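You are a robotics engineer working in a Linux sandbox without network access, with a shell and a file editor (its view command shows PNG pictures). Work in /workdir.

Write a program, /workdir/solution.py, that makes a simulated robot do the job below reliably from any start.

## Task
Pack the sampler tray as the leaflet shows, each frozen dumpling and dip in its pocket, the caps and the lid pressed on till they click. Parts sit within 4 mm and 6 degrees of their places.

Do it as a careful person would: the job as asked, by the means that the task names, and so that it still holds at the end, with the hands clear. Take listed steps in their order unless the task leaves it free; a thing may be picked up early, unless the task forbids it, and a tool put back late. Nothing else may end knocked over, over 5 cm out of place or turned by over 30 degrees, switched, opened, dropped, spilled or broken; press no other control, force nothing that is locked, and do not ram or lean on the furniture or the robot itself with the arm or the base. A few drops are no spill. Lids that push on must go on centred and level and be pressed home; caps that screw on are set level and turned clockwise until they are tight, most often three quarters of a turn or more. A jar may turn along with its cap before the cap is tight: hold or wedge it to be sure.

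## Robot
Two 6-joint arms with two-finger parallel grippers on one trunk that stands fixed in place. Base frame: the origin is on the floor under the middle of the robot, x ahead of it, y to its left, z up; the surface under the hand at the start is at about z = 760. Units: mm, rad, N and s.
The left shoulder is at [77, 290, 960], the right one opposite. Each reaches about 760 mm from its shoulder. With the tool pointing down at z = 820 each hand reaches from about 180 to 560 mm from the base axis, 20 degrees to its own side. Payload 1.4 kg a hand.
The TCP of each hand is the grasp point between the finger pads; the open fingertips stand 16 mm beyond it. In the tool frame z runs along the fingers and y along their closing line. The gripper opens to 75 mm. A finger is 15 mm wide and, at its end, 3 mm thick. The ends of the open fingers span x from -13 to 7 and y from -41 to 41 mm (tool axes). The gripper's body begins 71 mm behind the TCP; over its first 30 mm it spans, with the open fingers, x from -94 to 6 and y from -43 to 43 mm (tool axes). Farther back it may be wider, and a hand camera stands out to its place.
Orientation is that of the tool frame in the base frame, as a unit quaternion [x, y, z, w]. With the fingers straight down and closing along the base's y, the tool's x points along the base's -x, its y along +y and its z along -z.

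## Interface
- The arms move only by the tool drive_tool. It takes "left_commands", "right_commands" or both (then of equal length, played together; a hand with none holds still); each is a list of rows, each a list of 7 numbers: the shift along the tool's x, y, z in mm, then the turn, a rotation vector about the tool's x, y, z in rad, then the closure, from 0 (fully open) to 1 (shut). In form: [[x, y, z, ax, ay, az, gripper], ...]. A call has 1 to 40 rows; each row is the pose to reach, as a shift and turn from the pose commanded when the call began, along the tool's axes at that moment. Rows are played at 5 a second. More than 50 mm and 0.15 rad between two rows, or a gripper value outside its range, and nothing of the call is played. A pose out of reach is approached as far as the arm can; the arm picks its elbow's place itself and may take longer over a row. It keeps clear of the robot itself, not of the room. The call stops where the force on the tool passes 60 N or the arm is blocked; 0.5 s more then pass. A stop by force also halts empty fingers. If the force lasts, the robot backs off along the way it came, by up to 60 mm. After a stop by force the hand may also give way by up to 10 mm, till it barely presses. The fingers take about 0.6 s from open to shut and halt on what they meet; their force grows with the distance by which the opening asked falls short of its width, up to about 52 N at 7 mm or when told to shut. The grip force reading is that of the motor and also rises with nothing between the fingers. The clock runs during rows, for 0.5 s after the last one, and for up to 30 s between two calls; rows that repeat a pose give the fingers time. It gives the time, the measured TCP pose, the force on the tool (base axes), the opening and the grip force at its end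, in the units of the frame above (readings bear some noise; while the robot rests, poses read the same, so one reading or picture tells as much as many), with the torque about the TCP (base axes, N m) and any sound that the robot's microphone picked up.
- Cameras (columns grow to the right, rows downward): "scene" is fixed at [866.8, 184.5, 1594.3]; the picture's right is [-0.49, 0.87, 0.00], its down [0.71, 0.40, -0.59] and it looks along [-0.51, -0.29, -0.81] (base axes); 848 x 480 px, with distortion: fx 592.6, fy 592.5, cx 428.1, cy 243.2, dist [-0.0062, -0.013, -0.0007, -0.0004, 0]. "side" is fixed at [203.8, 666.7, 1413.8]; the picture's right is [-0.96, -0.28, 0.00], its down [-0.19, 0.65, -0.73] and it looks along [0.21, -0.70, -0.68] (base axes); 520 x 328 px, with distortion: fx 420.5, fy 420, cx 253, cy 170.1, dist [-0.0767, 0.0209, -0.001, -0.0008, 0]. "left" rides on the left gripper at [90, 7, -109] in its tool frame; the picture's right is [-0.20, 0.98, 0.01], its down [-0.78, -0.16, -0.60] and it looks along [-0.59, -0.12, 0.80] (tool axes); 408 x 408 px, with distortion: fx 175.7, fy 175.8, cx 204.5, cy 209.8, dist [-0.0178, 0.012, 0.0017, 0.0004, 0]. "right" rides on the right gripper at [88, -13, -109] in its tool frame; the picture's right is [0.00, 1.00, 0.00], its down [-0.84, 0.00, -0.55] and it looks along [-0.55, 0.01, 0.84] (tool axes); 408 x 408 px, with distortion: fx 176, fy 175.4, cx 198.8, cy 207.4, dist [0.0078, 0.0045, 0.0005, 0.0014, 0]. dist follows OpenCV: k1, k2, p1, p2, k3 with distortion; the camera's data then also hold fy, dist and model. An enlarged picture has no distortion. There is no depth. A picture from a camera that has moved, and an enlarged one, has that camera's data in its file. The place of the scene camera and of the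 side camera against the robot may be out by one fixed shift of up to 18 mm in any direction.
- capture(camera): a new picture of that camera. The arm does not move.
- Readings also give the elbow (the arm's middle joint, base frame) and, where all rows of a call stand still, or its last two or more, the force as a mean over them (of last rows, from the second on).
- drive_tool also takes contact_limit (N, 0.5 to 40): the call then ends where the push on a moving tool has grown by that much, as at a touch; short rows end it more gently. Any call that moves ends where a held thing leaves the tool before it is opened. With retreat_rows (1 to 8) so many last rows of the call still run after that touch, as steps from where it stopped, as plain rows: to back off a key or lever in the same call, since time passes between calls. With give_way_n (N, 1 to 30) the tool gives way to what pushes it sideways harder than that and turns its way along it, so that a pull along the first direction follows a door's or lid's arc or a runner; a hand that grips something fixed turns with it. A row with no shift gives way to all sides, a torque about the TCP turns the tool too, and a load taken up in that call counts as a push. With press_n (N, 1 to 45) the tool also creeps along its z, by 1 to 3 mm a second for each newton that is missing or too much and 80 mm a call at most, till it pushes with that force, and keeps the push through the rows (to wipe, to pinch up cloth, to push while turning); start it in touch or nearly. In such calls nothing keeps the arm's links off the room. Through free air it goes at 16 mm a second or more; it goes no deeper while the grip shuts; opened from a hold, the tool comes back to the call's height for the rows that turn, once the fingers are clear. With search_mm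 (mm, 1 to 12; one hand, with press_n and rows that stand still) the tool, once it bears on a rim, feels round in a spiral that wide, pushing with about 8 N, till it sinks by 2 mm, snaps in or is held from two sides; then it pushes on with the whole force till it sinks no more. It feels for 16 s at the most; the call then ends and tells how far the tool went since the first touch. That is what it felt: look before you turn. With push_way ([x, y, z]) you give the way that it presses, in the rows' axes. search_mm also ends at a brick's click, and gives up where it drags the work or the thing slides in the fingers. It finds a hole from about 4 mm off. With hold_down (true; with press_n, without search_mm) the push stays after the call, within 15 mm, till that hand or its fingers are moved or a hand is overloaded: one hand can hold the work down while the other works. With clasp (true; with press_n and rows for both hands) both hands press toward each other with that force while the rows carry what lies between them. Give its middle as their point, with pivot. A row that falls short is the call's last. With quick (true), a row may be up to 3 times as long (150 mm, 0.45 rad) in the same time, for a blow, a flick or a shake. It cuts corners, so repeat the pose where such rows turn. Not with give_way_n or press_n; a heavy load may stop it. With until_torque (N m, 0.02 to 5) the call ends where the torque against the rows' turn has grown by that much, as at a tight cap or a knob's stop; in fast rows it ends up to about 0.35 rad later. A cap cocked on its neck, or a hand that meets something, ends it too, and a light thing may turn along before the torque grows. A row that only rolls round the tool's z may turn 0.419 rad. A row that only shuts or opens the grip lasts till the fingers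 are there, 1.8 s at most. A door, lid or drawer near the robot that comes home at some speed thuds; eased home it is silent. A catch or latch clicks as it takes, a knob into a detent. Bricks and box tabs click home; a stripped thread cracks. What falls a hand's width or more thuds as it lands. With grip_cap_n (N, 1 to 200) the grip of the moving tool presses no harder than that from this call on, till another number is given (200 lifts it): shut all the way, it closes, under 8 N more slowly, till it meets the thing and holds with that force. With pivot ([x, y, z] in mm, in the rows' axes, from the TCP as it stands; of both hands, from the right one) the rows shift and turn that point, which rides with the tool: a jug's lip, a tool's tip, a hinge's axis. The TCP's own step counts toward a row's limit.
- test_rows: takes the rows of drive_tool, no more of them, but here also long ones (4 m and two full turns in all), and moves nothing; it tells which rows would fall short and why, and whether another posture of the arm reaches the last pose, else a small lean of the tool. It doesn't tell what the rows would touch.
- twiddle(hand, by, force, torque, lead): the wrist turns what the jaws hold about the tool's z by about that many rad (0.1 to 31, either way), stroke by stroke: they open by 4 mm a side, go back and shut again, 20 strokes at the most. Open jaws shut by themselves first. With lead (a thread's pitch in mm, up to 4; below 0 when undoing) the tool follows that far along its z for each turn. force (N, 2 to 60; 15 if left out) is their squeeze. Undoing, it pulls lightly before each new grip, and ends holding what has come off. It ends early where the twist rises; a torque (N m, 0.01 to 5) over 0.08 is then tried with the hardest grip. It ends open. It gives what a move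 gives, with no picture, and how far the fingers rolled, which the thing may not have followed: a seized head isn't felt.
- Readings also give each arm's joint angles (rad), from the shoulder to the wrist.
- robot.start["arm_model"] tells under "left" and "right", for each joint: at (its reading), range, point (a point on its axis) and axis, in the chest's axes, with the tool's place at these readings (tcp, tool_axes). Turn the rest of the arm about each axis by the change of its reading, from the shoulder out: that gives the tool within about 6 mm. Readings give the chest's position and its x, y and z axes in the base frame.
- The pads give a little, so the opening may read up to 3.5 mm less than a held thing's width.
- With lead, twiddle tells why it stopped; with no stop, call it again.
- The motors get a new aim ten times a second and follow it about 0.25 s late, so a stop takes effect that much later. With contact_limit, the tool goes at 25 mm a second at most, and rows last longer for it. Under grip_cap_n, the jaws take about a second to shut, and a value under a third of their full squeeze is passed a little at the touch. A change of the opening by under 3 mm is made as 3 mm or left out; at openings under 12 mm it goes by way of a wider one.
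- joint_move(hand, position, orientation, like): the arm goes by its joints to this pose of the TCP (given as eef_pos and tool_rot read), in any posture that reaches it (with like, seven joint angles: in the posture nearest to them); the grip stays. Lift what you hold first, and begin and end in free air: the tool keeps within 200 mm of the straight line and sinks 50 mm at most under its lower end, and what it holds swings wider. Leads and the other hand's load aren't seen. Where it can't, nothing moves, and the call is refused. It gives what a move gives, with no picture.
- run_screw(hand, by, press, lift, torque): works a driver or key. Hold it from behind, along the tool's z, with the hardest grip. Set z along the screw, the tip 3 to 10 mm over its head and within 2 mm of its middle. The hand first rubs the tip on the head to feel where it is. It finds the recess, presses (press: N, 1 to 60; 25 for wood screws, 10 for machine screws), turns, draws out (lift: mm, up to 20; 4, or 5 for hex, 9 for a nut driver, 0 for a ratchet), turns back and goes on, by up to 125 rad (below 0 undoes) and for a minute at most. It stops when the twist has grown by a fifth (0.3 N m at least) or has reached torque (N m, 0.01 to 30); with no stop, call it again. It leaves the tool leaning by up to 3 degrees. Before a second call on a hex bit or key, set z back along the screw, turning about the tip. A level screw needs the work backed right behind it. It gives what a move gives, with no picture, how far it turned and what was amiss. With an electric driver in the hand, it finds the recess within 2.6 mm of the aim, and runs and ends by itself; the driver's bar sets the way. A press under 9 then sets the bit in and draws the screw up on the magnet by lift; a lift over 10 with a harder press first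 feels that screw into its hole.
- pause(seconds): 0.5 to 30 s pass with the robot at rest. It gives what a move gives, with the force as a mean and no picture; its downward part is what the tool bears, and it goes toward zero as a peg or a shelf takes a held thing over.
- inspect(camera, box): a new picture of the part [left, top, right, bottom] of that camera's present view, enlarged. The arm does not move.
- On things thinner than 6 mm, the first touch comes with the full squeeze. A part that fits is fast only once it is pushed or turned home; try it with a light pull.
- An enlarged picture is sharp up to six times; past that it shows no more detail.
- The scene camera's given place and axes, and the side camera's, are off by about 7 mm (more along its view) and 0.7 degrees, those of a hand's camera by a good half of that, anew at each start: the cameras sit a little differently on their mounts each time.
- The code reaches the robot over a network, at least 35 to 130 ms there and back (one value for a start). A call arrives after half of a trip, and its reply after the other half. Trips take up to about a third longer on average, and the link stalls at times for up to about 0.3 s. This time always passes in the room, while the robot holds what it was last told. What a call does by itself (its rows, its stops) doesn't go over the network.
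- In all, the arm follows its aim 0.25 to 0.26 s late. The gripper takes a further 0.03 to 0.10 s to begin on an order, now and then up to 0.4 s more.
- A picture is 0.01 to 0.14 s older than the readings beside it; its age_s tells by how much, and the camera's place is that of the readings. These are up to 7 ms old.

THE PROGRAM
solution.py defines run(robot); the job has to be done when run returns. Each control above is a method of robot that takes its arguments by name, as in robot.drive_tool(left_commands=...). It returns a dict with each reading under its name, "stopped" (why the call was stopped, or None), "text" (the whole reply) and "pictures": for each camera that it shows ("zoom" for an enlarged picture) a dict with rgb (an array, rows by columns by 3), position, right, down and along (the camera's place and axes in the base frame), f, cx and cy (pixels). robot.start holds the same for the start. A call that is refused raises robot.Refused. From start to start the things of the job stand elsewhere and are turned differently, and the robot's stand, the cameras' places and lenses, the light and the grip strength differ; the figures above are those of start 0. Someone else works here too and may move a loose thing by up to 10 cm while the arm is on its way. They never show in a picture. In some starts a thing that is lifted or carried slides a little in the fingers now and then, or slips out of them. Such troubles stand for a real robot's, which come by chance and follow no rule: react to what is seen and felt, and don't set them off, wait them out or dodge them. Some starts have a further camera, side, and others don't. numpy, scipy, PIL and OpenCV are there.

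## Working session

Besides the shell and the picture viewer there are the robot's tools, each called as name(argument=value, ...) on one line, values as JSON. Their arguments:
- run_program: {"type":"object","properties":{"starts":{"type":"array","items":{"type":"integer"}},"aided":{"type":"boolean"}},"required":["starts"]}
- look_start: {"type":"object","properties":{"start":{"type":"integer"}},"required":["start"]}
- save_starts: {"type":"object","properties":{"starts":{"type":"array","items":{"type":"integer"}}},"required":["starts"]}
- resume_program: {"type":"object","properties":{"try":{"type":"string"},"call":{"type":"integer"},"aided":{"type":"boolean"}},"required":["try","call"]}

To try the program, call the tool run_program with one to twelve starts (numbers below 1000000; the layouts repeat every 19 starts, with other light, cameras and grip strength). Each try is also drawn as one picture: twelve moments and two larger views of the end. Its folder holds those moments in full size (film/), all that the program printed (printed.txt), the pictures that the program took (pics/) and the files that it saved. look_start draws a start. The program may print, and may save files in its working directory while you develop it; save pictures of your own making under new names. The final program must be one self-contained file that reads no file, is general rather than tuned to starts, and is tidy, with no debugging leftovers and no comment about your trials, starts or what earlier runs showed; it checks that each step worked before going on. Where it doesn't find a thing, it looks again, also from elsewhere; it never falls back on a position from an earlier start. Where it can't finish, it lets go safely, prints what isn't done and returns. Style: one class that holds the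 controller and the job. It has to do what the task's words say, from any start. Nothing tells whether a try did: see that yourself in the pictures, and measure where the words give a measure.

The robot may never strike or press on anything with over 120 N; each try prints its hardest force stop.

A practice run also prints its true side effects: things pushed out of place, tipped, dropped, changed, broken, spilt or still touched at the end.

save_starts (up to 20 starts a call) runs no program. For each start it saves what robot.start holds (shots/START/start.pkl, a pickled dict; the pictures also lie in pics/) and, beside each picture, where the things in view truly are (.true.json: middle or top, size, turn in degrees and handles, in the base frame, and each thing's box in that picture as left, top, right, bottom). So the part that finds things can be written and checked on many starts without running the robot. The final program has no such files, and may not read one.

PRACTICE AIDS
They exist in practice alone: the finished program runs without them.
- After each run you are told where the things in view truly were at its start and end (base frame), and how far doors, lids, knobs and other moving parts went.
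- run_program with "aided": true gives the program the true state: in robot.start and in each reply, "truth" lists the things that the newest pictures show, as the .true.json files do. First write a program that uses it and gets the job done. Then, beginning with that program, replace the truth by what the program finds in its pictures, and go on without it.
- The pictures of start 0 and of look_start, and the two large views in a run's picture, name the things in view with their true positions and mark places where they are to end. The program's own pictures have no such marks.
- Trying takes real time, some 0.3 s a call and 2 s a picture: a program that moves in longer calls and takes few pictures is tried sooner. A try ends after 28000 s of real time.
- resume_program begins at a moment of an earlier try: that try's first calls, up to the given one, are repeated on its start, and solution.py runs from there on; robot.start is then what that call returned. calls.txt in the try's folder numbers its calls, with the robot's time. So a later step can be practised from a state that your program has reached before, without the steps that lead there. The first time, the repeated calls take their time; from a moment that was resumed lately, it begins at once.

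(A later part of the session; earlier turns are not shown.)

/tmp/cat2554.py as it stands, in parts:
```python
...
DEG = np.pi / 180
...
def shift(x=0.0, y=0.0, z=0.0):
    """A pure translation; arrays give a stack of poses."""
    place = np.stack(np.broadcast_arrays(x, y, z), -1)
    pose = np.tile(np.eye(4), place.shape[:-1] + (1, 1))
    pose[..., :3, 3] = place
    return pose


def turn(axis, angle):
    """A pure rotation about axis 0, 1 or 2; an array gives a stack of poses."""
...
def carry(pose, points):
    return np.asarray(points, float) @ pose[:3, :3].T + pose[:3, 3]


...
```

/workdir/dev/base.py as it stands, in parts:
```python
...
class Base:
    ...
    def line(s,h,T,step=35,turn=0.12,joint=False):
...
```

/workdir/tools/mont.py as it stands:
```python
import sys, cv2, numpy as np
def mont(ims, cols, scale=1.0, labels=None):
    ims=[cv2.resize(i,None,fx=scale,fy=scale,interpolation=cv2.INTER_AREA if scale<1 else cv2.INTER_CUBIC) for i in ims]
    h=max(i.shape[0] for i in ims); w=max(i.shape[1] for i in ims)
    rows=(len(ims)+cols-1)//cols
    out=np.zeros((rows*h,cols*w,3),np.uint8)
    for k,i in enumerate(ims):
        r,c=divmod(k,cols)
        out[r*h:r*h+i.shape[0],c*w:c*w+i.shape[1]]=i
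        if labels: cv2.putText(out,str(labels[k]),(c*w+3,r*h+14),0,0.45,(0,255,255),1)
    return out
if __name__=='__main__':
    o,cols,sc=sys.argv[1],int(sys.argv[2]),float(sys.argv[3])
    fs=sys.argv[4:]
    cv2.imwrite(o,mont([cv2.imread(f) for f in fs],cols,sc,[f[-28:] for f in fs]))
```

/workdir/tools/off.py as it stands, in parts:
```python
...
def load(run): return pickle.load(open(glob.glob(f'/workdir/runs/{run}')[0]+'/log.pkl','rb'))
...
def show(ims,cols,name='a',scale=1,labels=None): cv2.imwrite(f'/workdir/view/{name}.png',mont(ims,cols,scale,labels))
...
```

```bash
cd /workdir && cat src/c_sight.py
```

```text
class Packer:
    """The controller and the job."""

    def __init__(self, robot):
        self.robot = robot
        self.random = np.random.default_rng(0)
        self.lenses = {name: self.as_view(picture) for name, picture in robot.start["pictures"].items()}
        self.arms = {hand: SimpleNamespace(q=None, way=np.zeros(6), closure=0.0, load=None) for hand in SIDE}
        self.take_readings(robot.start)
        for hand, arm in self.arms.items():
            arm.aim, arm.lags = link_poses(hand, arm.q)[-1], np.array([-DEAD_BAND, DEAD_BAND])
            arm.mount = np.linalg.solve(arm.aim, self.lenses[hand].eye)
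        self.state = np.r_[500, -120, 772, 0, 1, np.zeros(54)]
        joints = np.array([0.8, 0.8, 0.8, 3.5, 2, 4] + [0.01, 0.08, 0.15, 0.6, 0.6, 0.01] + [0.12] * 6) * DEG
        errors = np.diag(np.r_[joints, [3.5] * 3, [0.4 * DEG] * 3, 2, 4, 2])
        errors[24:, 3] = 14, 0, -2.7  # the TCP is read far better than the wrist's pitch
        self.spread = block_diag(np.diag([300, 300, 12, 3, 0.03]) ** 2, errors @ errors.T, errors @ errors.T)
        self.prior, self.sightings = (self.state, self.spread), []
        self.things = []

    def take_readings(self, reply):
        """Note where the arms are; the finely read TCP sharpens the coarsely read joints."""
        self.reply = reply
        weights = np.array([10, 10, 10, 1000, 1000, 1000])
        for hand, arm in self.arms.items():
            q = np.delete(reply[hand + "_joint angles"], 2)
            read = nudge(np.r_[reply[hand + "_eef_pos"], Rotation.from_quat(reply[hand + "_tool_rot"]).as_rotvec()])
            miss = step_between(link_poses(hand, q)[-1], read) * weights
            rates = arm_jacobian(hand, q) * weights[:, None]
            q = q + np.linalg.solve(rates.T @ rates + 2500 ** 2 * np.eye(6), rates.T @ miss)
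            if arm.q is not None:
                arm.way = np.clip(arm.way + (q - arm.q) / 0.0025, -1, 1)
            arm.q, arm.gap = q, reply[hand + "_finger_gap"]

    # Calibration

    def true_tool(self, hand, q=None, way=None, state=None, torques=None):
        """Where the tool really is at these joint readings (by default, at the present ones)."""
        if q is None:
            q, way = self.arms[hand].q, self.arms[hand].way
        errors = (self.state if state is None else state)[ARM_STATE[hand]]
        torques = weight_torques(hand, q) if torques is None else torques
        return shift(*errors[24:]) @ link_poses(hand, q + errors[:6] + errors[6:12] * torques + errors[12:18] * way)[-1]

    def true_mount(self, hand, state):
        return self.arms[hand].mount @ nudge(state[ARM_STATE[hand]][18:24])

    def tray_pose(self, state=None):
        state = self.state if state is None else state
        return shift(*state[:3]) @ turn(2, state[3])

    @property
    def scale(self):
        return self.state[4]

    @property
    def table(self):
        return self.state[2] - TRAY_HEIGHT * self.scale

    def tray_miss(self, view, seen, scale):
        """The step from the tray as seen in a view's axes to the tray as calibrated, and its Jacobian."""
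        torques = weight_torques(view.hand, view.q)

        def miss(state):
            eye = self.true_tool(view.hand, view.q, view.way, state, torques) @ self.true_mount(view.hand, state)
            expected = np.linalg.solve(eye, self.tray_pose(state))
            expected[:3, 3] *= scale / state[4]
            return step_between(seen, expected)

        used = np.eye(len(self.state))[np.r_[0:5, ARM_STATE[view.hand]]]
        return miss(self.state), slopes(lambda step: miss(self.state + step @ used), np.zeros(len(used))) @ used

    @staticmethod
    def wobble(rates):
        """The spread of a sighting that no calibration explains."""
        arm = np.r_[np.array([0.04, 0.04, 0.05, 0.1, 0.1, 0.1]) * DEG, np.zeros(12), [0.2] * 3, np.zeros(6)]
        return rates * np.r_[np.zeros(5), arm, arm] ** 2 @ rates.T

    def calibrate(self):
        """Fit the state to the sightings of the tray."""
        mean, spread = self.prior
        for _ in range(5):
            stiffness = np.linalg.inv(spread)
            pull = stiffness @ (self.state - mean)
            for sighting in self.sightings:
                miss, rates = self.tray_miss(sighting, sighting.seen, sighting.scale)
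                soften = rates.T @ np.linalg.inv(np.eye(6) + sighting.fit.stiffness @ self.wobble(rates))
                stiffness += soften @ sighting.fit.stiffness @ rates
                pull += soften @ (sighting.fit.stiffness @ miss + sighting.fit.pull)
            self.spread = np.linalg.inv(stiffness)
            self.state = self.state - self.spread @ pull
            if pull @ self.spread @ pull < 1:
                break

    def loosen_tray(self, distance):
        """Keep what is calibrated, but allow that the tray has since moved by about this much."""
        self.spread = self.spread + np.diag(np.r_[1, 1, 0, 0.006, np.zeros(55)] * distance) ** 2
        self.prior, self.sightings = (self.state, self.spread), []

    # Pictures

    @staticmethod
    def as_view(picture):
        eye = shift(*picture["position"])
        eye[:3, :3] = Rotation.from_matrix(np.c_[picture["right"], picture["down"], picture["along"]]).as_matrix()
        return SimpleNamespace(rgb=blur(np.float32(picture["rgb"]), 0.7), eye=eye, f=picture["f"], hand=None,
                               centre=np.array([picture["cx"], picture["cy"]]), guides={})

    def lens(self, camera):
        """The whole field of a camera from where it is now."""
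        lens = self.lenses[camera]
        if camera in SIDE:
            lens.eye = self.true_tool(camera) @ self.true_mount(camera, self.state)
        return lens

    def look(self, camera, points, margin=8):
        """An enlarged picture of the part of a camera's field that holds these points."""
        lens = self.lens(camera)
        size = np.array(lens.rgb.shape[1::-1])
        limit = size * (1, 0.7 if camera in SIDE else 1)
        pixels = project(lens, points)
        low = np.clip(pixels.min(0) - margin, 0, limit - 70)
        high = np.clip(pixels.max(0) + margin, low + 70, limit)
        reply = self.robot.inspect(camera=camera, box=[int(edge) for edge in (*low, *high)])
        return self.develop(camera, reply["pictures"]["zoom"])

    def develop(self, camera, picture):
        view = self.as_view(picture)
        view.clear = np.ones(view.rgb.shape[:2], np.float32)
        view.tints = self.tints(view.rgb, self.neutral(view.rgb, self.neutral(self.lenses[camera].rgb)))
        if camera in SIDE:
            arm = self.arms[camera]
            view.hand, view.q, view.way, view.eye = camera, arm.q, arm.way, self.lens(camera).eye
            view = self.without(view, [carry(self.true_tool(camera), block) for block in hand_blocks(arm.gap)])
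        return view

    @staticmethod
    def without(view, clouds):
        """The view with everything behind these convex clouds blanked."""
        clear = view.clear.copy()
        for cloud in clouds:
            hull = cv2.convexHull(np.int32(np.clip(project(view, cloud), -9000, 9000)))
            cv2.fillConvexPoly(clear, hull, 0)
            cv2.polylines(clear, [hull], True, 0, int(2 + view.f / 70))
        return SimpleNamespace(**{**vars(view), "clear": clear})

    @staticmethod
    def tints(rgb, neutral):
        """Colours as points in a plane: the direction is the hue, the length the saturation."""
        balanced = rgb / np.float32(neutral)
        return balanced @ np.float32([[1, 0], [-0.5, 0.866], [-0.5, -0.866]]) / (balanced.mean(-1, keepdims=True) + 8)

    def neutral(self, rgb, guess=None):
        """The colour that grey has in a picture."""
        colours = rgb[::4, ::4].reshape(-1, 3)
        usable = (colours.min(1) > 30) & (colours.max(1) < 245)
        if guess is not None:
            usable &= np.linalg.norm(self.tints(colours, guess), axis=1) < 0.22
        colours = np.r_[colours[usable], [np.ones(3) if guess is None else guess]]
        return np.median(colours / colours.mean(1, keepdims=True), axis=0)

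    @staticmethod
    def guide(view, colour):
        """A picture of how much each pixel is of a colour; it falls across a thing's outline."""
        if colour not in view.guides:
            bright = np.log(view.rgb.mean(2) + 8)
            if colour == "grey":
                guide = bright
            else:
                hue, strength = COLOURS[colour]
                along, across = np.moveaxis(view.tints @ np.float32(turn(2, hue * DEG)[:2, :2]), -1, 0)
                if colour == "white":
                    guide = 4 * np.clip(along, -0.1, 0.12) + 0.7 * bright - 3 * np.clip(np.hypot(along, across) - 0.2, 0, 0.3)
                else:
                    guide = 1.5 * np.tanh(np.maximum(along - np.abs(across), 0) / strength)
            view.guides[colour] = guide
        return view.guides[colour]

    # Finding outlines

    def tray_outline(self, eye):
        points, tangents, walls, slants = TRAY_EDGES
        rays = eye - points * self.scale
        seen = (rays * walls).sum(1) > slants[:, 0] * rays[:, 2]
        return points[seen] * self.scale, tangents[seen]

    def tray_silhouette(self, eye):
        points, tangents = silhouette(corners((-125, 125), (-74, 74), (-3, -TRAY_HEIGHT)) * self.scale, eye)
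        return points, -tangents

    @staticmethod
    def draw(view, outline, pose):
        """An outline's points, their pixels, and the directions in which the guide should fall there."""
        local = np.linalg.solve(view.eye, pose)
        eye = -local[:3, 3] @ local[:3, :3]
        points, tangents = outline(eye)
        normals = unit(np.cross(points - eye, tangents) @ local[:2, :3].T)
        return points, project(view, carry(pose, points)), normals

    def hunt(self, view, colour, outline, poses, height, span, grain):
        """Slide the outlines of nearby poses over the table; returns (score, pose) of the best places."""
        drawn = []
        for pose in poses:
            _, pixels, normals = self.draw(view, outline, pose)
            spots = cast(view, np.r_[project(view, [pose[:3, 3]]), pixels], height)[:, :2]
            along = cast(view, pixels + normals[:, ::-1] * (1, -1), height)[:, :2] - spots[1:]
            drawn.append((np.int32(np.round((spots[1:] - spots[0]) / grain)), unit(along[:, ::-1] * (1, -1))))
        steps, radius = int(span / grain), min(max(np.abs(spots).max() for spots, _ in drawn), 100)
        ticks = np.arange(-steps - radius, steps + radius + 1) * grain
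        middle = cast(view, project(view, [poses[0][:3, 3]]), height)[0]
        grid = project(view, middle + np.stack(np.broadcast_arrays(ticks[:, None], ticks, 0), -1))
        detail = 0.4 * grain * view.f / np.linalg.norm(middle - view.eye[:3, 3])
        fall = -np.stack(np.gradient(sample(blur(self.guide(view, colour), detail), grid)), -1)
        fall *= cv2.erode(np.float32(sample(view.clear, grid) > 0.99), np.ones((3, 3)))[..., None]
        fall = blur(fall / (np.linalg.norm(fall, axis=2, keepdims=True) + 0.05), 0.7)
        windows = sliding_window_view(fall, (2 * steps + 1,) * 2, axis=(0, 1))
        scores = np.array([np.tensordot(np.float32(normals), windows[tuple(np.clip(spots + radius, 0, 2 * radius).T)], 2)
                           / len(spots) for spots, normals in drawn])
        best, found = scores.max(0), []
        for i, j in np.argwhere((best == cv2.dilate(best, np.ones((9, 9)))) & (best > 0.02)):
            pose = poses[scores[:, i, j].argmax()].copy()
            pose[:3, 3] = cast(view, grid[None, i + radius, j + radius], pose[2, 3])[0]
            found.append((best[i, j], pose))
        return found

    @staticmethod
    def pick_apart(found, distance, count):
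        """The poses of the best finds that lie at least this far from each other."""
        kept = []
        for _, pose in sorted(found, key=lambda find: -find[0]):
            if all(np.linalg.norm(pose[:2, 3] - other[:2, 3]) >= distance for other in kept):
                kept.append(pose)
        return kept[:count]

    def trace(self, view, colour, pixels, normals, reach):
        """The likeliest edge within reach along each normal, and how distinct it is (0 to 1)."""
        offsets = np.arange(-int(2 * reach) - 3, int(2 * reach) + 4) / 2
        lines = pixels[:, None] + offsets[:, None] * normals[:, None]
        lines = lines[:, :, None] + np.array([[-1.5], [0], [1.5]]) * (normals[:, ::-1] * (1, -1))[:, None, None]
        rgb, guide = sample(view.rgb, lines).mean(2), sample(self.guide(view, colour), lines).mean(2)
        change = np.linalg.norm(rgb[:, 2:] - rgb[:, :-2], axis=2)
        before, here, after = change[:, :-2], change[:, 1:-1], change[:, 2:]
        fall = guide[:, :-4] - guide[:, 4:]
        merit = np.clip(fall, 0, 0.45) * ((here > before) & (here >= after))
        merit *= (sample(view.clear, lines).min(2)[:, 2:-2] > 0.99) * np.exp(-0.5 * (offsets[2:-2] / reach) ** 2)
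        best = np.arange(len(pixels)), merit.argmax(1)
        bend = np.maximum(2 * here[best] - before[best] - after[best], 1e-6)
        offset = offsets[2:-2][best[1]] + 0.25 * np.clip((after[best] - before[best]) / bend, -1, 1)
        return pixels + offset[:, None] * normals, np.clip(merit[best] / 0.14, 0, 1) ** 2

    def align(self, view, colour, outline, start, spread, slack):
        """Move a pose, within its spread, till its outline lies on edges no more than slack mm away."""
        step, spring = np.zeros(6), np.linalg.inv(spread)
        fit = SimpleNamespace(pose=start, support=0.0, shown=0.0, surprise=0.0)
        reach = max(3, slack * view.f / np.linalg.norm(start[:3, 3] - view.eye[:3, 3]))
        for reach in np.geomspace(reach, 2.5, 6):
            points, pixels, normals = self.draw(view, outline, fit.pose)
            shown = sample(view.clear, pixels[:, None] + [[-3], [3]] * normals[:, None]).min(1) > 0.99
            if shown.sum() < 12:
                return fit
            points, normals = points[shown], normals[shown]
            edges, weights = self.trace(view, colour, pixels[shown], normals, reach)
            for _ in range(5):
                fit.pose = start @ nudge(step)
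                local = np.linalg.solve(view.eye, fit.pose)
                seen = carry(local, points)
                flat = seen[:, :2] / seen[:, 2:]
                miss = ((view.f * flat + view.centre - edges) * normals).sum(1)
                lever = view.f / seen[:, 2:] * np.c_[normals, -(normals * flat).sum(1)] @ local[:3, :3]
                rates = np.c_[lever, np.cross(points, lever)]
                trusted = rates.T * weights ** 2 / (1 + (5 * miss / reach) ** 2)
                fit.stiffness, fit.pull = trusted @ rates, trusted @ miss
                step = step - np.linalg.solve(fit.stiffness + spring, fit.pull + spring @ step)
        fit.support = np.mean((np.abs(miss) < 1) & (weights > 0.3))
        fit.shown, fit.surprise = shown.mean(), np.sqrt(step @ spring @ step)
        return fit

    def scatter(self, pose, spread, count):
        """A pose and random ones around it."""
        steps = self.random.standard_normal((count, 6)) @ np.linalg.cholesky(spread).T
        return [pose] + [pose @ nudge(step * (0, 0, 1, 1, 1, 1)) for step in steps]

    def tray_spread(self, view):
        """How far the tray may appear in a view from where the calibration expects it."""
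        _, rates = self.tray_miss(view, np.linalg.solve(view.eye, self.tray_pose()), self.scale)
        return rates @ self.spread @ rates.T + self.wobble(rates)

    def search_tray(self, view):
        """Look for the tray anywhere in a view; on success the state holds its place."""
        spread = np.diag([15, 15, 15, 3 * DEG, 3 * DEG, 4 * DEG]) ** 2
        height, found, fits = self.state[2], [], []
        for x, y in product(range(340, 700, 120), range(-380, 240, 120)):
            poses = [pose for yaw in np.arange(0, 180, 6) * DEG
                     for pose in self.scatter(shift(x, y, height) @ turn(2, yaw), spread, 3)]
            if sample(view.clear, project(view, carry(poses[0], corners((-60, 60), (-60, 60), [0])))).any():
                found += self.hunt(view, "grey", self.tray_silhouette, poses, height, 66, 6)
        for rough, flip in product(self.pick_apart(found, 25, 4), (0, np.pi)):
            poses = self.scatter(rough @ turn(2, flip), spread, 100)
            for pose in self.pick_apart(self.hunt(view, "grey", self.tray_outline, poses, height, 25, 2.5), 5, 1):
                fits.append(self.align(view, "grey", self.tray_outline, pose, spread * 4, 6))
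        best = max(fits, key=lambda fit: fit.support * (fit.shown > 0.6), default=None)
        if best is None or best.support < 0.7 or best.shown < 0.6:
            return False
        self.state = np.r_[best.pose[:2, 3], height, heading(best.pose), self.state[4:]]
        self.loosen_tray(100)
        self.add_sighting(view, best)
        return True

    def sight_tray(self, view):
        """Fit the tray near its expected place and, if it shows well, calibrate on it."""
        expected, spread = self.tray_pose(), self.tray_spread(view)
        fit = self.align(view, "grey", self.tray_outline, expected, spread * 4, 5)
        if fit.support < 0.8:
            poses = self.scatter(expected, spread * 1.5, 150)
            span = np.clip(3 * np.sqrt(spread[0, 0] + spread[1, 1]), 15, 90)
            for pose in self.pick_apart(self.hunt(view, "grey", self.tray_outline, poses, self.state[2], span, 2.5), 5, 3):
                fit = max(fit, self.align(view, "grey", self.tray_outline, pose, spread * 4, 6), key=lambda f: f.support)
        step = step_between(expected, fit.pose)
        fit.surprise = np.sqrt(step @ np.linalg.solve(spread, step))
        view.fit = fit
        if fit.support < 0.7 or fit.shown < 0.15 or fit.surprise > 8:
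            return False
        self.add_sighting(view, fit)
        return True

    def add_sighting(self, view, fit):
        seen = np.linalg.solve(view.eye, fit.pose)
        self.sightings.append(SimpleNamespace(hand=view.hand, q=view.q, way=view.way, seen=seen, scale=self.scale, fit=fit))
        self.calibrate()
        seen = seen.copy()
        seen[:3, 3] *= self.scale / self.sightings[-1].scale
        view.eye[:] = self.tray_pose() @ np.linalg.inv(seen)
        view.fit = fit
```

```bash
cd /workdir && cat src/e_motion.py dev/spy.py tools/off.py tools/mk.sh
```

```text
    # Moving

    def readings_for(self, hand, tool):
        """The joint readings at which the tool really has this pose, or each of a stack of poses."""
        errors = self.state[ARM_STATE[hand]]
        q = joints_for(hand, shift(*-errors[24:]) @ tool) - errors[:6]
        return q - errors[6:12] * weight_torques(hand, q if q.ndim == 1 else self.arms[hand].q)

    def play(self, hand, aims, **options):
        """Send the tool through these commanded poses; False if something stopped it."""
        arm, poses = self.arms[hand], []
        for aim in aims:
            start = poses[-1] if poses else arm.aim
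            step = step_between(start, aim)
            parts = int(max(np.linalg.norm(step[:3]) / 48, np.linalg.norm(step[3:]) / 0.145)) + 1
            poses += [start @ nudge(step * (part + 1) / parts) for part in range(parts)]
        for first in range(0, len(poses), 40):
            rows = [[*step_between(arm.aim, pose).tolist(), arm.closure] for pose in poses[first:first + 40]]
            self.take_readings(self.robot.drive_tool(**{hand + "_commands": rows}, **options))
            arm.aim = poses[first:first + 40][-1]
            if self.reply["stopped"]:
                arm.aim = link_poses(hand, arm.q)[-1]
                return False
        return True

    def follow(self, hand, path, learn=0.5, **options):
        """Go through joint readings in free air, leading each joint by the lag that its friction causes."""
        arm, aims, ways = self.arms[hand], [], np.zeros(6)
        for before, q in zip([arm.q, *path], path):
            ways = np.where(np.abs(q - before) > 2e-4, np.sign(q - before), ways)
            aims.append(q + arm.lags.mean(0) + ways * (arm.lags[1] - arm.lags[0]) / 2)
        if not self.play(hand, [link_poses(hand, q)[-1] for q in aims + aims[-1:]], **options):
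            return False
        arm.lags += learn * (aims[-1] - arm.q - arm.lags) * [ways < 0, ways > 0]
        arm.lags = np.clip(arm.lags, -3 * DEAD_BAND, 3 * DEAD_BAND)
        return True

    @staticmethod
    def sweep(hand, start, end):
        """Joint readings along a straight way in joint space, a row's length apart."""
        step = step_between(link_poses(hand, start)[-1], link_poses(hand, end)[-1])
        rows = int(max(np.linalg.norm(step[:3]) / 36, np.linalg.norm(step[3:]) / 0.12, np.abs(end - start).max() / 0.14)) + 1
        return [start + (end - start) * (row + 1) / rows for row in range(rows)]

    def slide(self, hand, tool, pace=12.0, **options):
        """Move the tool in a straight line, pace mm a row."""
        start = self.true_tool(hand)
        step = step_between(start, tool)
        rows = int(max(np.linalg.norm(step[:3]) / pace, np.linalg.norm(step[3:]) / 0.08)) + 1
        path = [self.readings_for(hand, start @ nudge(step * (row + 1) / rows)) for row in range(rows)]
        return self.follow(hand, [q for q in path if np.isfinite(q).all()] or [self.arms[hand].q], **options)

    def settle(self, hand, tool, tolerance, tries=6):
        """Bring the tool within tolerance (sideways, in height, in tilt, in yaw) with as few joints as will do."""
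        arm = self.arms[hand]
        weigh = block_diag(tool[:3, :3], tool[:3, :3]) / np.array(tolerance)[[0, 0, 1, 2, 2, 3], None]
        for attempt in range(tries + 1):
            miss = weigh @ step_between(self.true_tool(hand), tool)
            if miss @ miss < 1 or attempt == tries:
                return miss @ miss < 1
            rates, choices = weigh @ arm_jacobian(hand, arm.q), []
            for used in list(product((0, 1), repeat=6))[1:]:
                change = np.linalg.lstsq(rates * used, miss, rcond=None)[0] * used
                choices.append((np.sum((miss - rates @ change) ** 2) + np.sum((rates * used * JOINT_JERK) ** 2), change))
            self.follow(hand, [arm.q + min(choices, key=lambda choice: choice[0])[1]], learn=0.7)

    def set_fingers(self, hand, gap, **options):
        arm = self.arms[hand]
        arm.closure = float(np.clip(1 - gap / 75, 0, 1))
        self.play(hand, [arm.aim] * 3, **options)


import pickle, traceback
np.set_printoptions(precision=2,suppress=True,linewidth=200)
class Spy:
    def __init__(s,robot): s.r=robot;s.start=robot.start;s.Refused=robot.Refused;s.log=[];s.tag=None;s.truth=robot.start.get('truth');s.out=open('notes.txt','w');s.last=robot.start
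    def note(s,*a): print('%.0f #%d'%(s.last['time_s'],len(s.log)),*a,file=s.out,flush=True)
    def __getattr__(s,name):
        def call(**kw):
            r=getattr(s.r,name)(**kw)
            if 'truth' in r: s.truth=r['truth']
            if name in('inspect','capture'): s.log.append(dict(kind='pic',c=kw['camera'],pic=list(r['pictures'].values())[0],tag=s.tag,truth=r.get('truth'),state=s.P.state.copy()))
            else:
                s.last=r;s.log.append(dict(kind='move',kw=kw,r={k:v for k,v in r.items() if k not in('pictures','truth')}))
                odd=[l for l in r['text'].split('\n') if not l.startswith(('time_s','chest','left_','right_','left joints','right joints'))]
                if odd or r['stopped']: s.note('TEXT',r['stopped'],odd,[k for k in r if not k.startswith(('time_s','chest','left','right','text','stopped','truth','pictures'))])
            return r
        return call
    def save(s): pickle.dump(dict(log=s.log,start=s.start),open('log.pkl','wb'))
def dbg_img(v): return np.ascontiguousarray(((v.rgb[...,::-1]/255)**.8*255).astype(np.uint8))
def dbg_over(im,v,outline,pose,col=(0,0,255)):
    _,px,n=Packer.draw(v,outline,pose)
    for a,b in zip(np.clip(px,-999,9999),n): cv2.line(im,tuple(np.int32(a*16)),tuple(np.int32((a+1.5*b)*16)),col,1,cv2.LINE_AA,4)
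    return im
def st(a,b): return step_between(a,b)/[1,1,1,DEG,DEG,DEG]
def resumed(robot,run,call,cls=None):
    L=pickle.load(open(f'/workdir/runs/{run}/log.pkl','rb'));S=Spy(robot);S.start=L['start'];P=S.P=(cls or Packer)(S)
    for e in L['log'][:call]:
        if e['kind']=='pic': P.state=e['state'];continue
        for h in SIDE:
            if h+'_commands' in e['kw']: a=P.arms[h];r=e['kw'][h+'_commands'][-1];a.aim=a.aim@nudge(r[:6]);a.closure=r[6]
        P.take_readings(e['r'])
    return S,P,L
import sys,glob,pickle,time,os
os.environ['OMP_NUM_THREADS']='1';os.environ['OPENBLAS_NUM_THREADS']='1'
sys.path[:0]=['/workdir/tools']
from mont import mont
for f in sorted(glob.glob('/workdir/src/[a-y]_*.py')): SRC=globals().get('SRC','')+open(f).read()
open('/tmp/cat%d.py'%os.getpid(),'w').write(SRC)
exec(compile(SRC,'/tmp/cat%d.py'%os.getpid(),'exec'))
cv2.setNumThreads(1)
np.set_printoptions(precision=2,suppress=True,linewidth=170)
def load(run): return pickle.load(open(glob.glob(f'/workdir/runs/{run}')[0]+'/log.pkl','rb'))
def pics(L,tag=None,c=None): return [e for e in L['log'] if e['kind']=='pic' and tag in(None,e['tag']) and c in(None,e['c'])]
def show(ims,cols,name='a',scale=1,labels=None): cv2.imwrite(f'/workdir/view/{name}.png',mont(ims,cols,scale,labels))
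def img(v,g=.7): return np.ascontiguousarray(((v.rgb[...,::-1]/255)**g*255*(.8+.2*v.clear[...,None])).astype(np.uint8))
def over(im,P,v,outline,pose,col=(0,0,255)):
    _,px,n=P.draw(v,outline,pose)
    for a,b in zip(np.clip(px,-999,9999),n): cv2.line(im,tuple(np.int32(a*16)),tuple(np.int32((a+1.5*b)*16)),col,1,cv2.LINE_AA,4)
    return im
def replay(L,P):
    for e in L['log']:
        if e['kind']=='move': P.take_readings(e['r'])
        else: yield e,P.develop(e['c'],e['pic'])
def calibrated(run,tags=None):
    """Packer with final calibration, views with eyes refined on the tray, truth mapped into its frame."""
    L=load('006_start'+run);P=Packer(SimpleNamespace(start=L['start']));P.state,P.spread=pickle.load(open(f'/workdir/runs/006_start{run}/state.pkl','rb'));V=[]
    for e,v in replay(L,P):
        if tags and e['tag'] not in tags: continue
        v.tag=e['tag'];v.c=e['c'];v.good=False
        if v.hand:
            f=P.align(v,'grey',P.tray_outline,P.tray_pose(),P.tray_spread(v),3)
            if f.support>.7 and f.shown>.3: v.eye=P.tray_pose()@np.linalg.solve(f.pose,v.eye);v.good=True
        V.append(v)
    T=[t for t in L['start']['truth'] if 'tilt' in t];tr=[t for t in T if 'black' in t['name']][0]
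    for t in T: t['pose']=shift(*(np.array(t['centre'][:2])-tr['centre'][:2]+P.state[:2]),P.table+t['foot_top_z'][0]-tr['foot_top_z'][0])@turn(2,t['yaw']*DEG)
    return P,V,T
def crop(v,X,size=300,m=1.25):
    px=project(v,X);c=(px.min(0)+px.max(0))/2;r=np.ptp(px,axis=0).max()/2*m;k=size/2/r
    A=np.array([[k,0,size/2-k*c[0]],[0,k,size/2-k*c[1]]])
    return SimpleNamespace(**{**vars(v),'rgb':np.clip(cv2.warpAffine(v.rgb,A,(size,size),flags=cv2.INTER_CUBIC),0,255),'clear':cv2.warpAffine(v.clear,A,(size,size)),'f':v.f*k,'centre':A@[*v.centre,1],'guides':{}})
cd /workdir; if [ "$1" = final ]; then cat src/*.py > solution.py; else cat src/[a-y]_*.py dev/spy.py dev/$1.py > solution.py; fi; python -c "import solution"
```

```bash
cd /workdir && cat dev/x1.py dev/x3.py
```

```text
def run(robot):
    S=Spy(robot);P=S.P=Packer(S);note=S.note;rng=np.random.default_rng(1)
    T0=[t for t in robot.start['truth'] if 'tilt' in t]
    def ok(h,T,m=.08):
        q=P.readings_for(h,T);return (q>JOINT_MIN+m).all() and (q<JOINT_MAX-m).all() and q[2]>.6
    def go(h,T): P.follow(h,P.sweep(h,P.arms[h].q,P.readings_for(h,T)))
    park={h:hand_pose((230,450*SIDE[h],1000),0.1*SIDE[h],.25) for h in SIDE}
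    box=lambda:carry(P.tray_pose(),corners(np.linspace(-125,125,7),np.linspace(-75,75,5),[0]))
    def tpose(t):
        tr=[t for t in T0 if 'black' in t['name']][0]
        return shift(*(np.array(t['centre'][:2])-tr['centre'][:2]+P.state[:2]),P.table+t['foot_top_z'][0]-tr['foot_top_z'][0])@turn(2,t['yaw']*DEG)
    def tell(name,near):
        L=[t for t in S.truth if name in t['name'] and 'tilt' in t]+[t for t in S.truth if 'black' in t['name']]
        for t in sorted(L[:-1],key=lambda t:np.linalg.norm(t['centre']-near[:3,3]))[:1]+L[-1:]: note('   truth',t['name'],t['centre'],t['yaw'],t['tilt'],t['foot_top_z'],'in tray',st(P.tray_pose(),tpose(t))[[0,1,2,5]])
    def see(h,kind,col,pose,spread,slack,tag,tray=False):
        S.tag=tag;cl=kind.cloud*P.scale;ol=lambda eye:silhouette(cl,eye)
        v=P.look(h,carry(pose,cl),25 if not tray else 70);im=dbg_img(v)
        if tray:
            P.loosen_tray(.3);g=P.sight_tray(P.without(v,[carry(pose,cl)]));dbg_over(im,v,P.tray_outline,P.tray_pose(),(0,255,0));note('   tray',g,P.state[:5],st(P.lens(h).eye,v.eye))
        f=P.align(v,col,ol,pose,np.diag(spread)**2,slack);dbg_over(im,v,ol,f.pose);cv2.imwrite('v%03d_%s.png'%(len(S.log),tag),im)
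        S.log[-1].update(eye=v.eye.copy(),pose=f.pose,thing=kind.name,colour=col)
        note(tag,kind.name,col,'sup %.2f shown %.2f'%(f.support,f.shown),st(pose,f.pose));tell(kind.name if kind is not POT else 'dip',pose)
        return f.pose
    def settle(h,T,tol):
        o=[st(P.true_tool(h),T)[:3]]
        for i in range(8):
            if P.settle(h,T,tol,0): break
            P.settle(h,T,tol,1);o.append(st(P.true_tool(h),T)[:3])
        note('   settle',*[x.round(1) for x in o],st(P.true_tool(h),T)[3:])
    def frc(h): return np.array(P.reply[h+'_wrist_force'])
    def move(t,kind,col,goal):
        A=tpose(t);k=P.scale;best=None
        for pitch in(0,5,10,15,20,25):
            for h in SIDE:
                G=hand_pose((0,0,kind.waist*k),0,pitch*DEG)@shift(z=kind.bite*k-16);R=[]
                for X in(A,P.tray_pose()@goal):
                    c=[(abs(P.readings_for(h,X@turn(2,a)@G)[5]),a) for a in np.arange(kind.turns)*2*np.pi/kind.turns if all(ok(h,shift(z=z)@X@turn(2,a)@G) for z in(0,75))]
                    if c: R.append(min(c))
                if len(R)==2 and (best is None or R[0][0]+R[1][0]<best[0]): best=(R[0][0]+R[1][0],h,G,R[0][1],R[1][1])
            if best: break
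        if not best: note('no way',t['name']);return
        _,h,G,a,b=best;A=A@turn(2,a);goal=goal@turn(2,b);arm=P.arms[h];note('=====',t['name'],h,pitch)
        if np.linalg.norm(st(P.true_tool(OTHER[h]),park[OTHER[h]])[:3])>30: go(OTHER[h],park[OTHER[h]])
        arm.closure=1-(kind.width*k+20)/75;go(h,shift(z=70)@A@G);yw=.1 if kind.turns==2 else 1e-3
        A=see(h,kind,col,A,[5,5,.7,.005,.005,yw],8,'hover')
        P.slide(h,A@G);A=see(h,kind,col,A,[3,3,.7,.005,.005,yw],4,'open');settle(h,A@G,(1,1,2*DEG,1.5*DEG))
        P.set_fingers(h,0,grip_cap_n=kind.squeeze);note('gap',arm.gap,kind.width*k,P.reply[h+'_grip_force']);P.set_fingers(h,0);note('gap',arm.gap,P.reply[h+'_grip_force'])
        A=see(h,kind,col,A,[3,3,.7,.02,.02,yw],4,'shut');H=np.linalg.solve(P.true_tool(h),A);note('   hold',st(np.linalg.inv(G),H))
        P.slide(h,shift(z=75)@A@G);B=P.tray_pose()@goal;go(h,shift(z=70)@B@G);note('gap',arm.gap)
        up={'dumpling':10,'pot':9,'cap':11,'lid':12}[kind.name]
        P.slide(h,shift(z=up)@B@np.linalg.inv(H))
        A=see(h,kind,col,P.true_tool(h)@H,[2,1,.5,.02,.03,yw/3],4,'held',True);H=np.linalg.solve(P.true_tool(h),A);note('   hold',st(np.linalg.inv(G),H))
        B=P.tray_pose()@goal;E=B@np.linalg.inv(H);settle(h,shift(z=up)@E,(.5,1.5,1.5*DEG,(1.5 if kind is not LID else .2)*DEG))
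        for z in np.arange(up-3,-4,-3):
            P.slide(h,shift(z=z)@E,3,learn=0);note('   down',z,st(B,P.true_tool(h)@H),frc(h),arm.gap)
            if st(B,P.true_tool(h)@H)[2]<.7: break
        A=see(h,kind,col,P.true_tool(h)@H,[2,1,1,.02,.03,yw/3],4,'down',True)
        P.set_fingers(h,kind.width*k+10);P.slide(h,shift(z=40)@E)
        A=see(h,kind,col,A,[2,2,1,.02,.03,yw],4,'free',True);note('   result',st(P.tray_pose()@goal,A))
        if kind in(CAP,LID):
            P.set_fingers(h,0,grip_cap_n=20);T=B@hand_pose((0,0,kind.size[2]*k),0,pitch*DEG)@shift(z=-16);z=A[2,3]-B[2,3]+4
            P.slide(h,shift(z=z)@T);settle(h,shift(z=z)@T,(1,1.5,2*DEG,3*DEG))
            for z in(0,-4,-8,-14,-20,-28,-36):
                P.slide(h,shift(z=z)@T,4,learn=0) if z==0 else P.follow(h,[P.readings_for(h,shift(z=z+d)@T) for d in(3,0)],learn=0)
                note('   press',z,P.true_tool(h)[:3,3]-T[:3,3],frc(h))
                if 'click' in P.reply['text'] or frc(h)[2]>45 or P.reply['stopped']: break
            P.slide(h,shift(z=30)@T,learn=0);P.set_fingers(h,60)
            A=see(h,kind,col,B,[2,2,2,.02,.03,yw],4,'pressed',True);note('   result',st(P.tray_pose()@goal,A))
        P.slide(h,shift(z=75)@E,20)
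    try:
        for h in SIDE: go(h,park[h])
        known=False
        for h in('right','left'):
            go(h,hand_pose((320,130*SIDE[h],1010),0,.25));S.tag='first'
            v=P.look(h,corners((350,680),(-400,200),[770]) if not known else box())
            known=P.sight_tray(v) if known else P.search_tray(v);note('tray',known,P.state[:5]);n=0;c=P.state[:3];S.tag='tray'
            while n<7:
                p=c+[-rng.uniform(0,200),SIDE[h]*rng.uniform(-80,220),rng.uniform(90,170)];d=c-p
                T=hand_pose(p,np.arctan2(d[1],d[0]+20)+rng.uniform(-.8,.8),rng.uniform(-.1,.5),rng.uniform(-.3,.3))
                if p[0]<260 or not ok(h,T): continue
                l=P.lens(h);l.eye=T@P.arms[h].mount;uv=project(l,box())
                if ((uv.min(1)>0)&(uv[:,0]<408)&(uv[:,1]<240)).mean()<.85: continue
                n+=1;go(h,T);v=P.look(h,box(),15);note(P.sight_tray(v),v.fit.support,v.fit.surprise)
            if h=='right': go(h,park[h])
        k=P.scale;N=lambda n:[t for t in T0 if n in t['name']]
        for t,c,i in((N('white dump')[0],'white',4),(N('green dump')[0],'green',1),(N('purple dump')[0],'purple',7)): move(t,DUMPLING,c,shift(*np.r_[LONG_POCKETS[i],-6.5]*k))
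        for c,p in zip(('yellow','red'),ROUND_POCKETS): move(N(c+' dip')[0],POT,c,shift(*np.r_[p,-6.5]*k))
        for t,p in zip(N('cap'),ROUND_POCKETS): move(t,CAP,'grey',shift(*np.r_[p,-6.5+27.3-8.3]*k))
        move(N('lid')[0],LID,'teal',shift(z=-7.3*k))
    except Exception: note(traceback.format_exc());print('crashed')
    finally: S.save()
def run(robot):
    S,P,L=resumed(robot,'007_start17',239);h='right';arm=P.arms[h];k=P.scale;K=np.array([80,80,80,10,10,10.]);note=S.note
    def say(n):
        R=link_poses(h,arm.q)[-1][:3,:3];W=np.r_[np.array(P.reply[h+'_wrist_force'])@R/1000,np.array(P.reply[h+'_ft_torque'])@R]
        note(n,(P.true_tool(h)[:3,3]-T[:3,3]).round(1),st(T,P.true_tool(h))[3:].round(1),P.reply[h+'_wrist_force'],'tau',W@arm_jacobian(h,arm.q),'K*lag',K*(joints_for(h,arm.aim)-arm.q))
    def truth(): P.look('scene',carry(P.tray_pose(),corners((50,130),(-70,70),[0])));note([(t['name'][-3:],t['centre'],t['tilt'],t['foot_top_z']) for t in S.truth if 'cap' in t['name'] or 'black' in t['name']])
    P.set_fingers(h,0,grip_cap_n=20);R=P.true_tool(h);yaw=heading(R@FINGERS_DOWN)
    for p,pitch,dy in((ROUND_POCKETS[1],.2,0),(ROUND_POCKETS[0],.5,0),(ROUND_POCKETS[1],0,1.2)):
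        T=hand_pose(carry(P.tray_pose(),np.r_[p,25.5]*k),yaw+dy,pitch)@shift(z=-16)
        P.slide(h,shift(z=25)@T);P.slide(h,shift(z=5)@T);P.settle(h,shift(z=5)@T,(1,1.5,2*DEG,3*DEG));say('over');truth()
        P.slide(h,shift(z=-2)@T,learn=0);say('touch');q0=arm.q.copy()
        aim=lambda f:link_poses(h,P.readings_for(h,shift(z=-.25*f)@T)+(np.r_[np.array([0,0,-f])@T[:3,:3]/1000,0,0,0]@arm_jacobian(h,q0))/K)[-1]
        for f in(8,16,24,32,40):
            if not P.play(h,[aim(f-4),aim(f),aim(f)]): break
            say('f%d'%f)
        truth()
        P.play(h,[aim(g) for g in np.linspace(f,0,6)[1:]]);say('rel');P.slide(h,shift(z=25)@T,learn=0);say('up');truth()
```

View /workdir/start0/pics/000_scene.png

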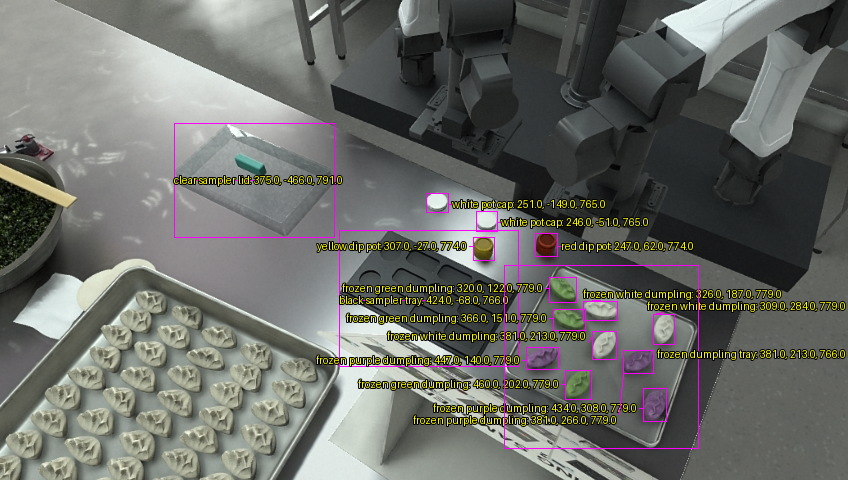

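```bash
cd /workdir && ls runs && ls shots | head -30 && ls shots/0 shots/0/pics && cat dev/exp4.py tools/reach.py && python -c "
import json
t=json.load(open('shots/0/pics/000_scene.true.json'))
print(json.dumps(t)[:3000])"
```

```text
002_start6
003_start0
003_start17
004_start0
005_start15
006_start20
006_start22
006_start24
006_start26
006_start27
006_start28
006_start29
006_start31
006_start32
006_start33
006_start34
006_start37
007_start0
007_start17
008_start0
008_start17
009_start17
010_start17
011_start17
0
1
10
11
12
13
14
15
16
17
18
19
2
3
4
5
6
7
8
9
shots/0:
pics
start.pkl

shots/0/pics:
000_left.json
000_left.png
000_left.true.json
000_right.json
000_right.png
000_right.true.json
000_scene.json
000_scene.png
000_scene.true.json
000_side.json
000_side.png
000_side.true.json
def run(robot):
    b=Base(robot);rng=np.random.default_rng(int(robot.start['left_eef_pos'][0]*10))
    tr=b.thing('black')[0];c=np.array(tr['centre']);R=Rz(np.radians(tr['yaw']))
    C=np.array([c+R@np.array([i*125,j*75,0]) for i in np.linspace(-1,1,7) for j in np.linspace(-1,1,5)])
    D=np.array([t['centre'] for t in b.thing('frozen') if 'tray' not in t['name']]);dc=D.mean(0)
    park={h:tool((230,450*SIDE[h],1000),0.1*SIDE[h],.25) for h in SIDE}
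    def go(h,T,g=None): b.drive(h,b.line(h,T,joint=True)+[T],g)
    try:
        for h in SIDE: go(h,park[h])
        for y0,y1 in((-720,-200),(-400,150),(-50,520)):
            b.zoom('scene',np.array([[x,y,770] for x in(230,680) for y in(y0,y1)]),0,'wide')
        b.zoom('scene',C,10,'tray')
        for h in SIDE:
            for T in(park[h],tool((320,130*SIDE[h],1010),0,.25)):
                go(h,T)
                b.box(h,[0,10,235,245],'wide');b.box(h,[173,10,408,245],'wide')
            b.box(h,[110,150,300,340],'tips')
            go(h,tool((400,130*SIDE[h],1000),-.2*SIDE[h],.85));b.box(h,[54,0,354,300],'leaf')
            b.box(h,[110,150,300,340],'tips')
            if h=='left':
                go(h,tool((min(dc[0]-20,450),dc[1],960),0,.15));b.zoom(h,D,25,'group')
            n=0
            for it in range(20000):
                a=rng.uniform(-.4,1.1) if h=='left' else rng.uniform(-.9,.6)
                p=c+(dc-c)*a-[rng.uniform(0,200),0,0];p[2]=rng.uniform(860,940)
                if abs(a)<.4: p[2]-=25
                d=c-p;yaw=np.arctan2(d[1]-30*SIDE[h],d[0]+20)+rng.uniform(-.8,.8)
                T=tool(p,yaw,rng.uniform(-.1,.5),rng.uniform(-.3,.3))
                if p[0]<260 or not ok(h,T,0.1): continue
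                uv=project(b.cam[h],C,T@b.mount[h]);v=(uv.min(1)>0)&(uv[:,0]<408)&(uv[:,1]<240)
                if v.mean()<.85: continue
                n+=1
                go(h,T,.6 if n>8 else 0);b.zoom(h,C,15,'tray')
                if n>8: b.box(h,[140,160,270,290],'tips')
                if n==10: break
            go(h,tool((320,130*SIDE[h],1010),0,.25),0);go(h,park[h])
    finally: b.save()
import sys,json;sys.path.insert(0,'dev')
from base import *
def truth(s):
    T={}
    for c in ('scene','left','right','side'):
        for t in json.load(open(f'shots/{s}/pics/000_{c}.true.json'))['things']:
            if 'tilt' in t: T[(t['name'],tuple(t['centre']))]=t
    return list(T.values())
if __name__=='__main__':
  d=pickle.load(open('shots/0/start.pkl','rb'))
  for h in SIDE:
    q=np.delete(d['arm_model'][h]['at'],2);print(fk(h,q)[:3,3],d[h+'_eef_pos'],np.abs(ik(h,fk(h,q))-q).max())
  tilts=sorted([(p,l) for p in range(-10,41,5) for l in range(-30,31,5)],key=lambda t:np.hypot(t[0]*.6,t[1]))
  def feas(h,p,yaw,z=0):
    return {t for t in tilts for k in (0,1) if all(ok(h,tool((p[0],p[1],p[2]+dz),yaw+k*np.pi,*np.radians(t))) for dz in (0,40))}
  def best(S): 
    for t in tilts:
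        if t in S: return t
  for s in range(19):
    T=truth(s);tr=T[[t['name'] for t in T].index('black sampler tray')];y=np.radians(tr['yaw']);k=tr['size'][0]/248
    P=[np.array(tr['centre'])+Rz(y)@np.array([a*k,b*k,12]) for a in(-86,-24,38) for b in(-45,0,45)]
    FP=[{h:feas(h,p,y) for h in SIDE} for p in P]
    D=[t for t in T if t['name'].endswith('dumpling')]
    FD=[{h:feas(h,t['centre'],np.radians(t['yaw'])) for h in SIDE} for t in D]
    f=lambda b:'--' if b is None else ('0' if b==(0,0) else '%d/%d'%b)
    print(s,'pock',' '.join(f(best(F['left']))+'|'+f(best(F['right'])) for F in FP))
    print('   dump',' '.join(f(best(F['left']))+'|'+f(best(F['right'])) for F in FD))
    l=[t for t in T if 'lid' in t['name']][0]
    a=feas('right',np.array(l['centre'])+[0,0,20],np.radians(l['yaw']));b=feas('right',np.array(tr['centre'])+[0,0,50],y)
    print('   lid',best(a),best(b),best(a&b),'nolean',best({t for t in a if t[1]==0}),best({t for t in b if t[1]==0}))
{"time_s": 0.0, "things": [{"name": "black sampler tray", "centre": [424.0, -68.0, 766.0], "size": [251.0, 150.0, 12.0], "yaw": -91.0, "tilt": 0, "foot_top_z": [760.0, 772.0], "box": [339, 230, 518, 366]}, {"name": "frozen white dumpling", "centre": [309.0, 284.0, 779.0], "size": [53.0, 27.0, 30.0], "yaw": -177.0, "tilt": 0, "foot_top_z": [764.0, 794.0], "box": [653, 314, 674, 344]}, {"name": "frozen white dumpling", "centre": [381.0, 213.0, 779.0], "size": [53.0, 27.0, 30.0], "yaw": 171.0, "tilt": 0, "foot_top_z": [764.0, 794.0], "box": [592, 331, 616, 359]}, {"name": "frozen white dumpling", "centre": [326.0, 187.0, 779.0], "size": [53.0, 27.0, 30.0], "yaw": -72.0, "tilt": 0, "foot_top_z": [764.0, 794.0], "box": [583, 301, 617, 320]}, {"name": "frozen green dumpling", "centre": [460.0, 202.0, 779.0], "size":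 [53.0, 27.0, 30.0], "yaw": 166.0, "tilt": 0, "foot_top_z": [764.0, 794.0], "box": [565, 370, 591, 399]}, {"name": "frozen green dumpling", "centre": [366.0, 151.0, 779.0], "size": [53.0, 27.0, 30.0], "yaw": 94.0, "tilt": 0, "foot_top_z": [764.0, 794.0], "box": [553, 309, 585, 330]}, {"name": "frozen green dumpling", "centre": [320.0, 122.0, 779.0], "size": [53.0, 27.0, 30.0], "yaw": 70.0, "tilt": 0, "foot_top_z": [764.0, 794.0], "box": [549, 277, 576, 302]}, {"name": "frozen purple dumpling", "centre": [434.0, 308.0, 779.0], "size": [53.0, 27.0, 30.0], "yaw": -1.0, "tilt": 0, "foot_top_z": [764.0, 794.0], "box": [643, 388, 666, 421]}, {"name": "frozen purple dumpling", "centre": [381.0, 266.0, 779.0], "size": [53.0, 27.0, 30.0], "yaw": 149.0, "tilt": 0, "foot_top_z": [764.0, 794.0], "box": [623, 350, 653, 373]}, {"name": "frozen purple dumpling", "centre": [447.0, 140.0, 779.0], "size": [53.0, 27.0, 30.0], "yaw": 145.0, "tilt": 0, "foot_top_z": [764.0, 794.0], "box": [526, 347, 558, 369]}, {"name": "red dip pot", "centre": [247.0, 62.0, 774.0], "size": [34.0, 34.0, 27.0], "yaw": -147.0, "tilt": 0, "foot_top_z": [760.0, 787.0], "box": [535, 233, 557, 256]}, {"name": "yellow dip pot", "centre": [307.0, -27.0, 774.0], "size": [34.0, 34.0, 27.0], "yaw": -32.0, "tilt": 0, "foot_top_z": [760.0, 787.0], "box": [473, 237, 494, 260]}, {"name": "white pot cap", "centre": [246.0, -51.0, 765.0], "size": [37.0, 37.0, 10.0], "yaw": -85.0, "tilt": 0, "foot_top_z": [760.0, 770.0], "box": [476, 211, 497, 231]}, {"name": "white pot cap", "centre": [251.0, -149.0, 765.0], "size": [37.0, 37.0, 10.0], "yaw": -86.0, "tilt": 0, "foot_top_z": [760.0, 770.0], "box": [426, 193, 448, 212]}, {"name": "clear sampler lid", "centre": [375.0, -466.0, 791.0], "size": [249.0, 148.0, 62.0], "yaw": -90.0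, "tilt": 0, "foot_top_z": [760.0, 822.0], "box": [174, 123, 334, 237]}, {"name": "frozen dumpling tray", "centre": [381.0, 213.0, 766.0], "size": [236.0, 223.0, 11.0], "yaw": -90.0, "tilt": 0, "foot_top_z": [760.0, 771.0], "box": [504, 265, 698, 448]}]}
```

```bash
cd /workdir && cat > tools/t_lay.py <<'E'
from off import *
import json
def truth(s):
    T={}
    for c in ('scene','left','right','side'):
        f=f'/workdir/shots/{s}/pics/000_{c}.true.json'
        if os.path.exists(f):
          for t in json.load(open(f))['things']:
            T[(t['name'],tuple(t.get('centre',t.get('top',[0]))))]=t
    return list(T.values())
if __name__=='__main__':
  ims=[]
  print([t for t in truth(0) if 'tilt' not in t])
  for s in range(19):
    im=np.full((260,470,3),255,np.uint8);k=1/3
    px=lambda p:np.int32(np.c_[(650-p[:,1])*k,(830-p[:,0])*k])
    for y in(300,-300): cv2.circle(im,tuple(px(np.array([[60,y]]))[0]),int(535*k),(200,200,200))
    for t in truth(s):
        if 'tilt' not in t: continue
        n=t['name'];c=(0,0,0)
        for w,cc in dict(white=(150,150,150),green=(0,160,0),purple=(200,0,200),red=(0,0,255),yellow=(0,200,220),lid=(200,200,0),cap=(255,0,0)).items():
            if w in n:c=cc
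        a,b=np.array(t['size'][:2])/2
        X=carry(shift(*t['centre'])@turn(2,t['yaw']*DEG),[(a,b,0),(a,-b,0),(-a,-b,0),(-a,b,0)])
        if 'pot' in n: cv2.circle(im,tuple(px(np.array([t['centre']]))[0]),6,c,2)
        else: cv2.polylines(im,[px(X)],True,c,1,cv2.LINE_AA)
        if 'black' in n: cv2.line(im,*map(tuple,px(X)[:2]),c,3)
    ims.append(im)
  show(ims,4,labels=[str(s) for s in range(19)])
E
python tools/t_lay.py
```

```text
[]
```

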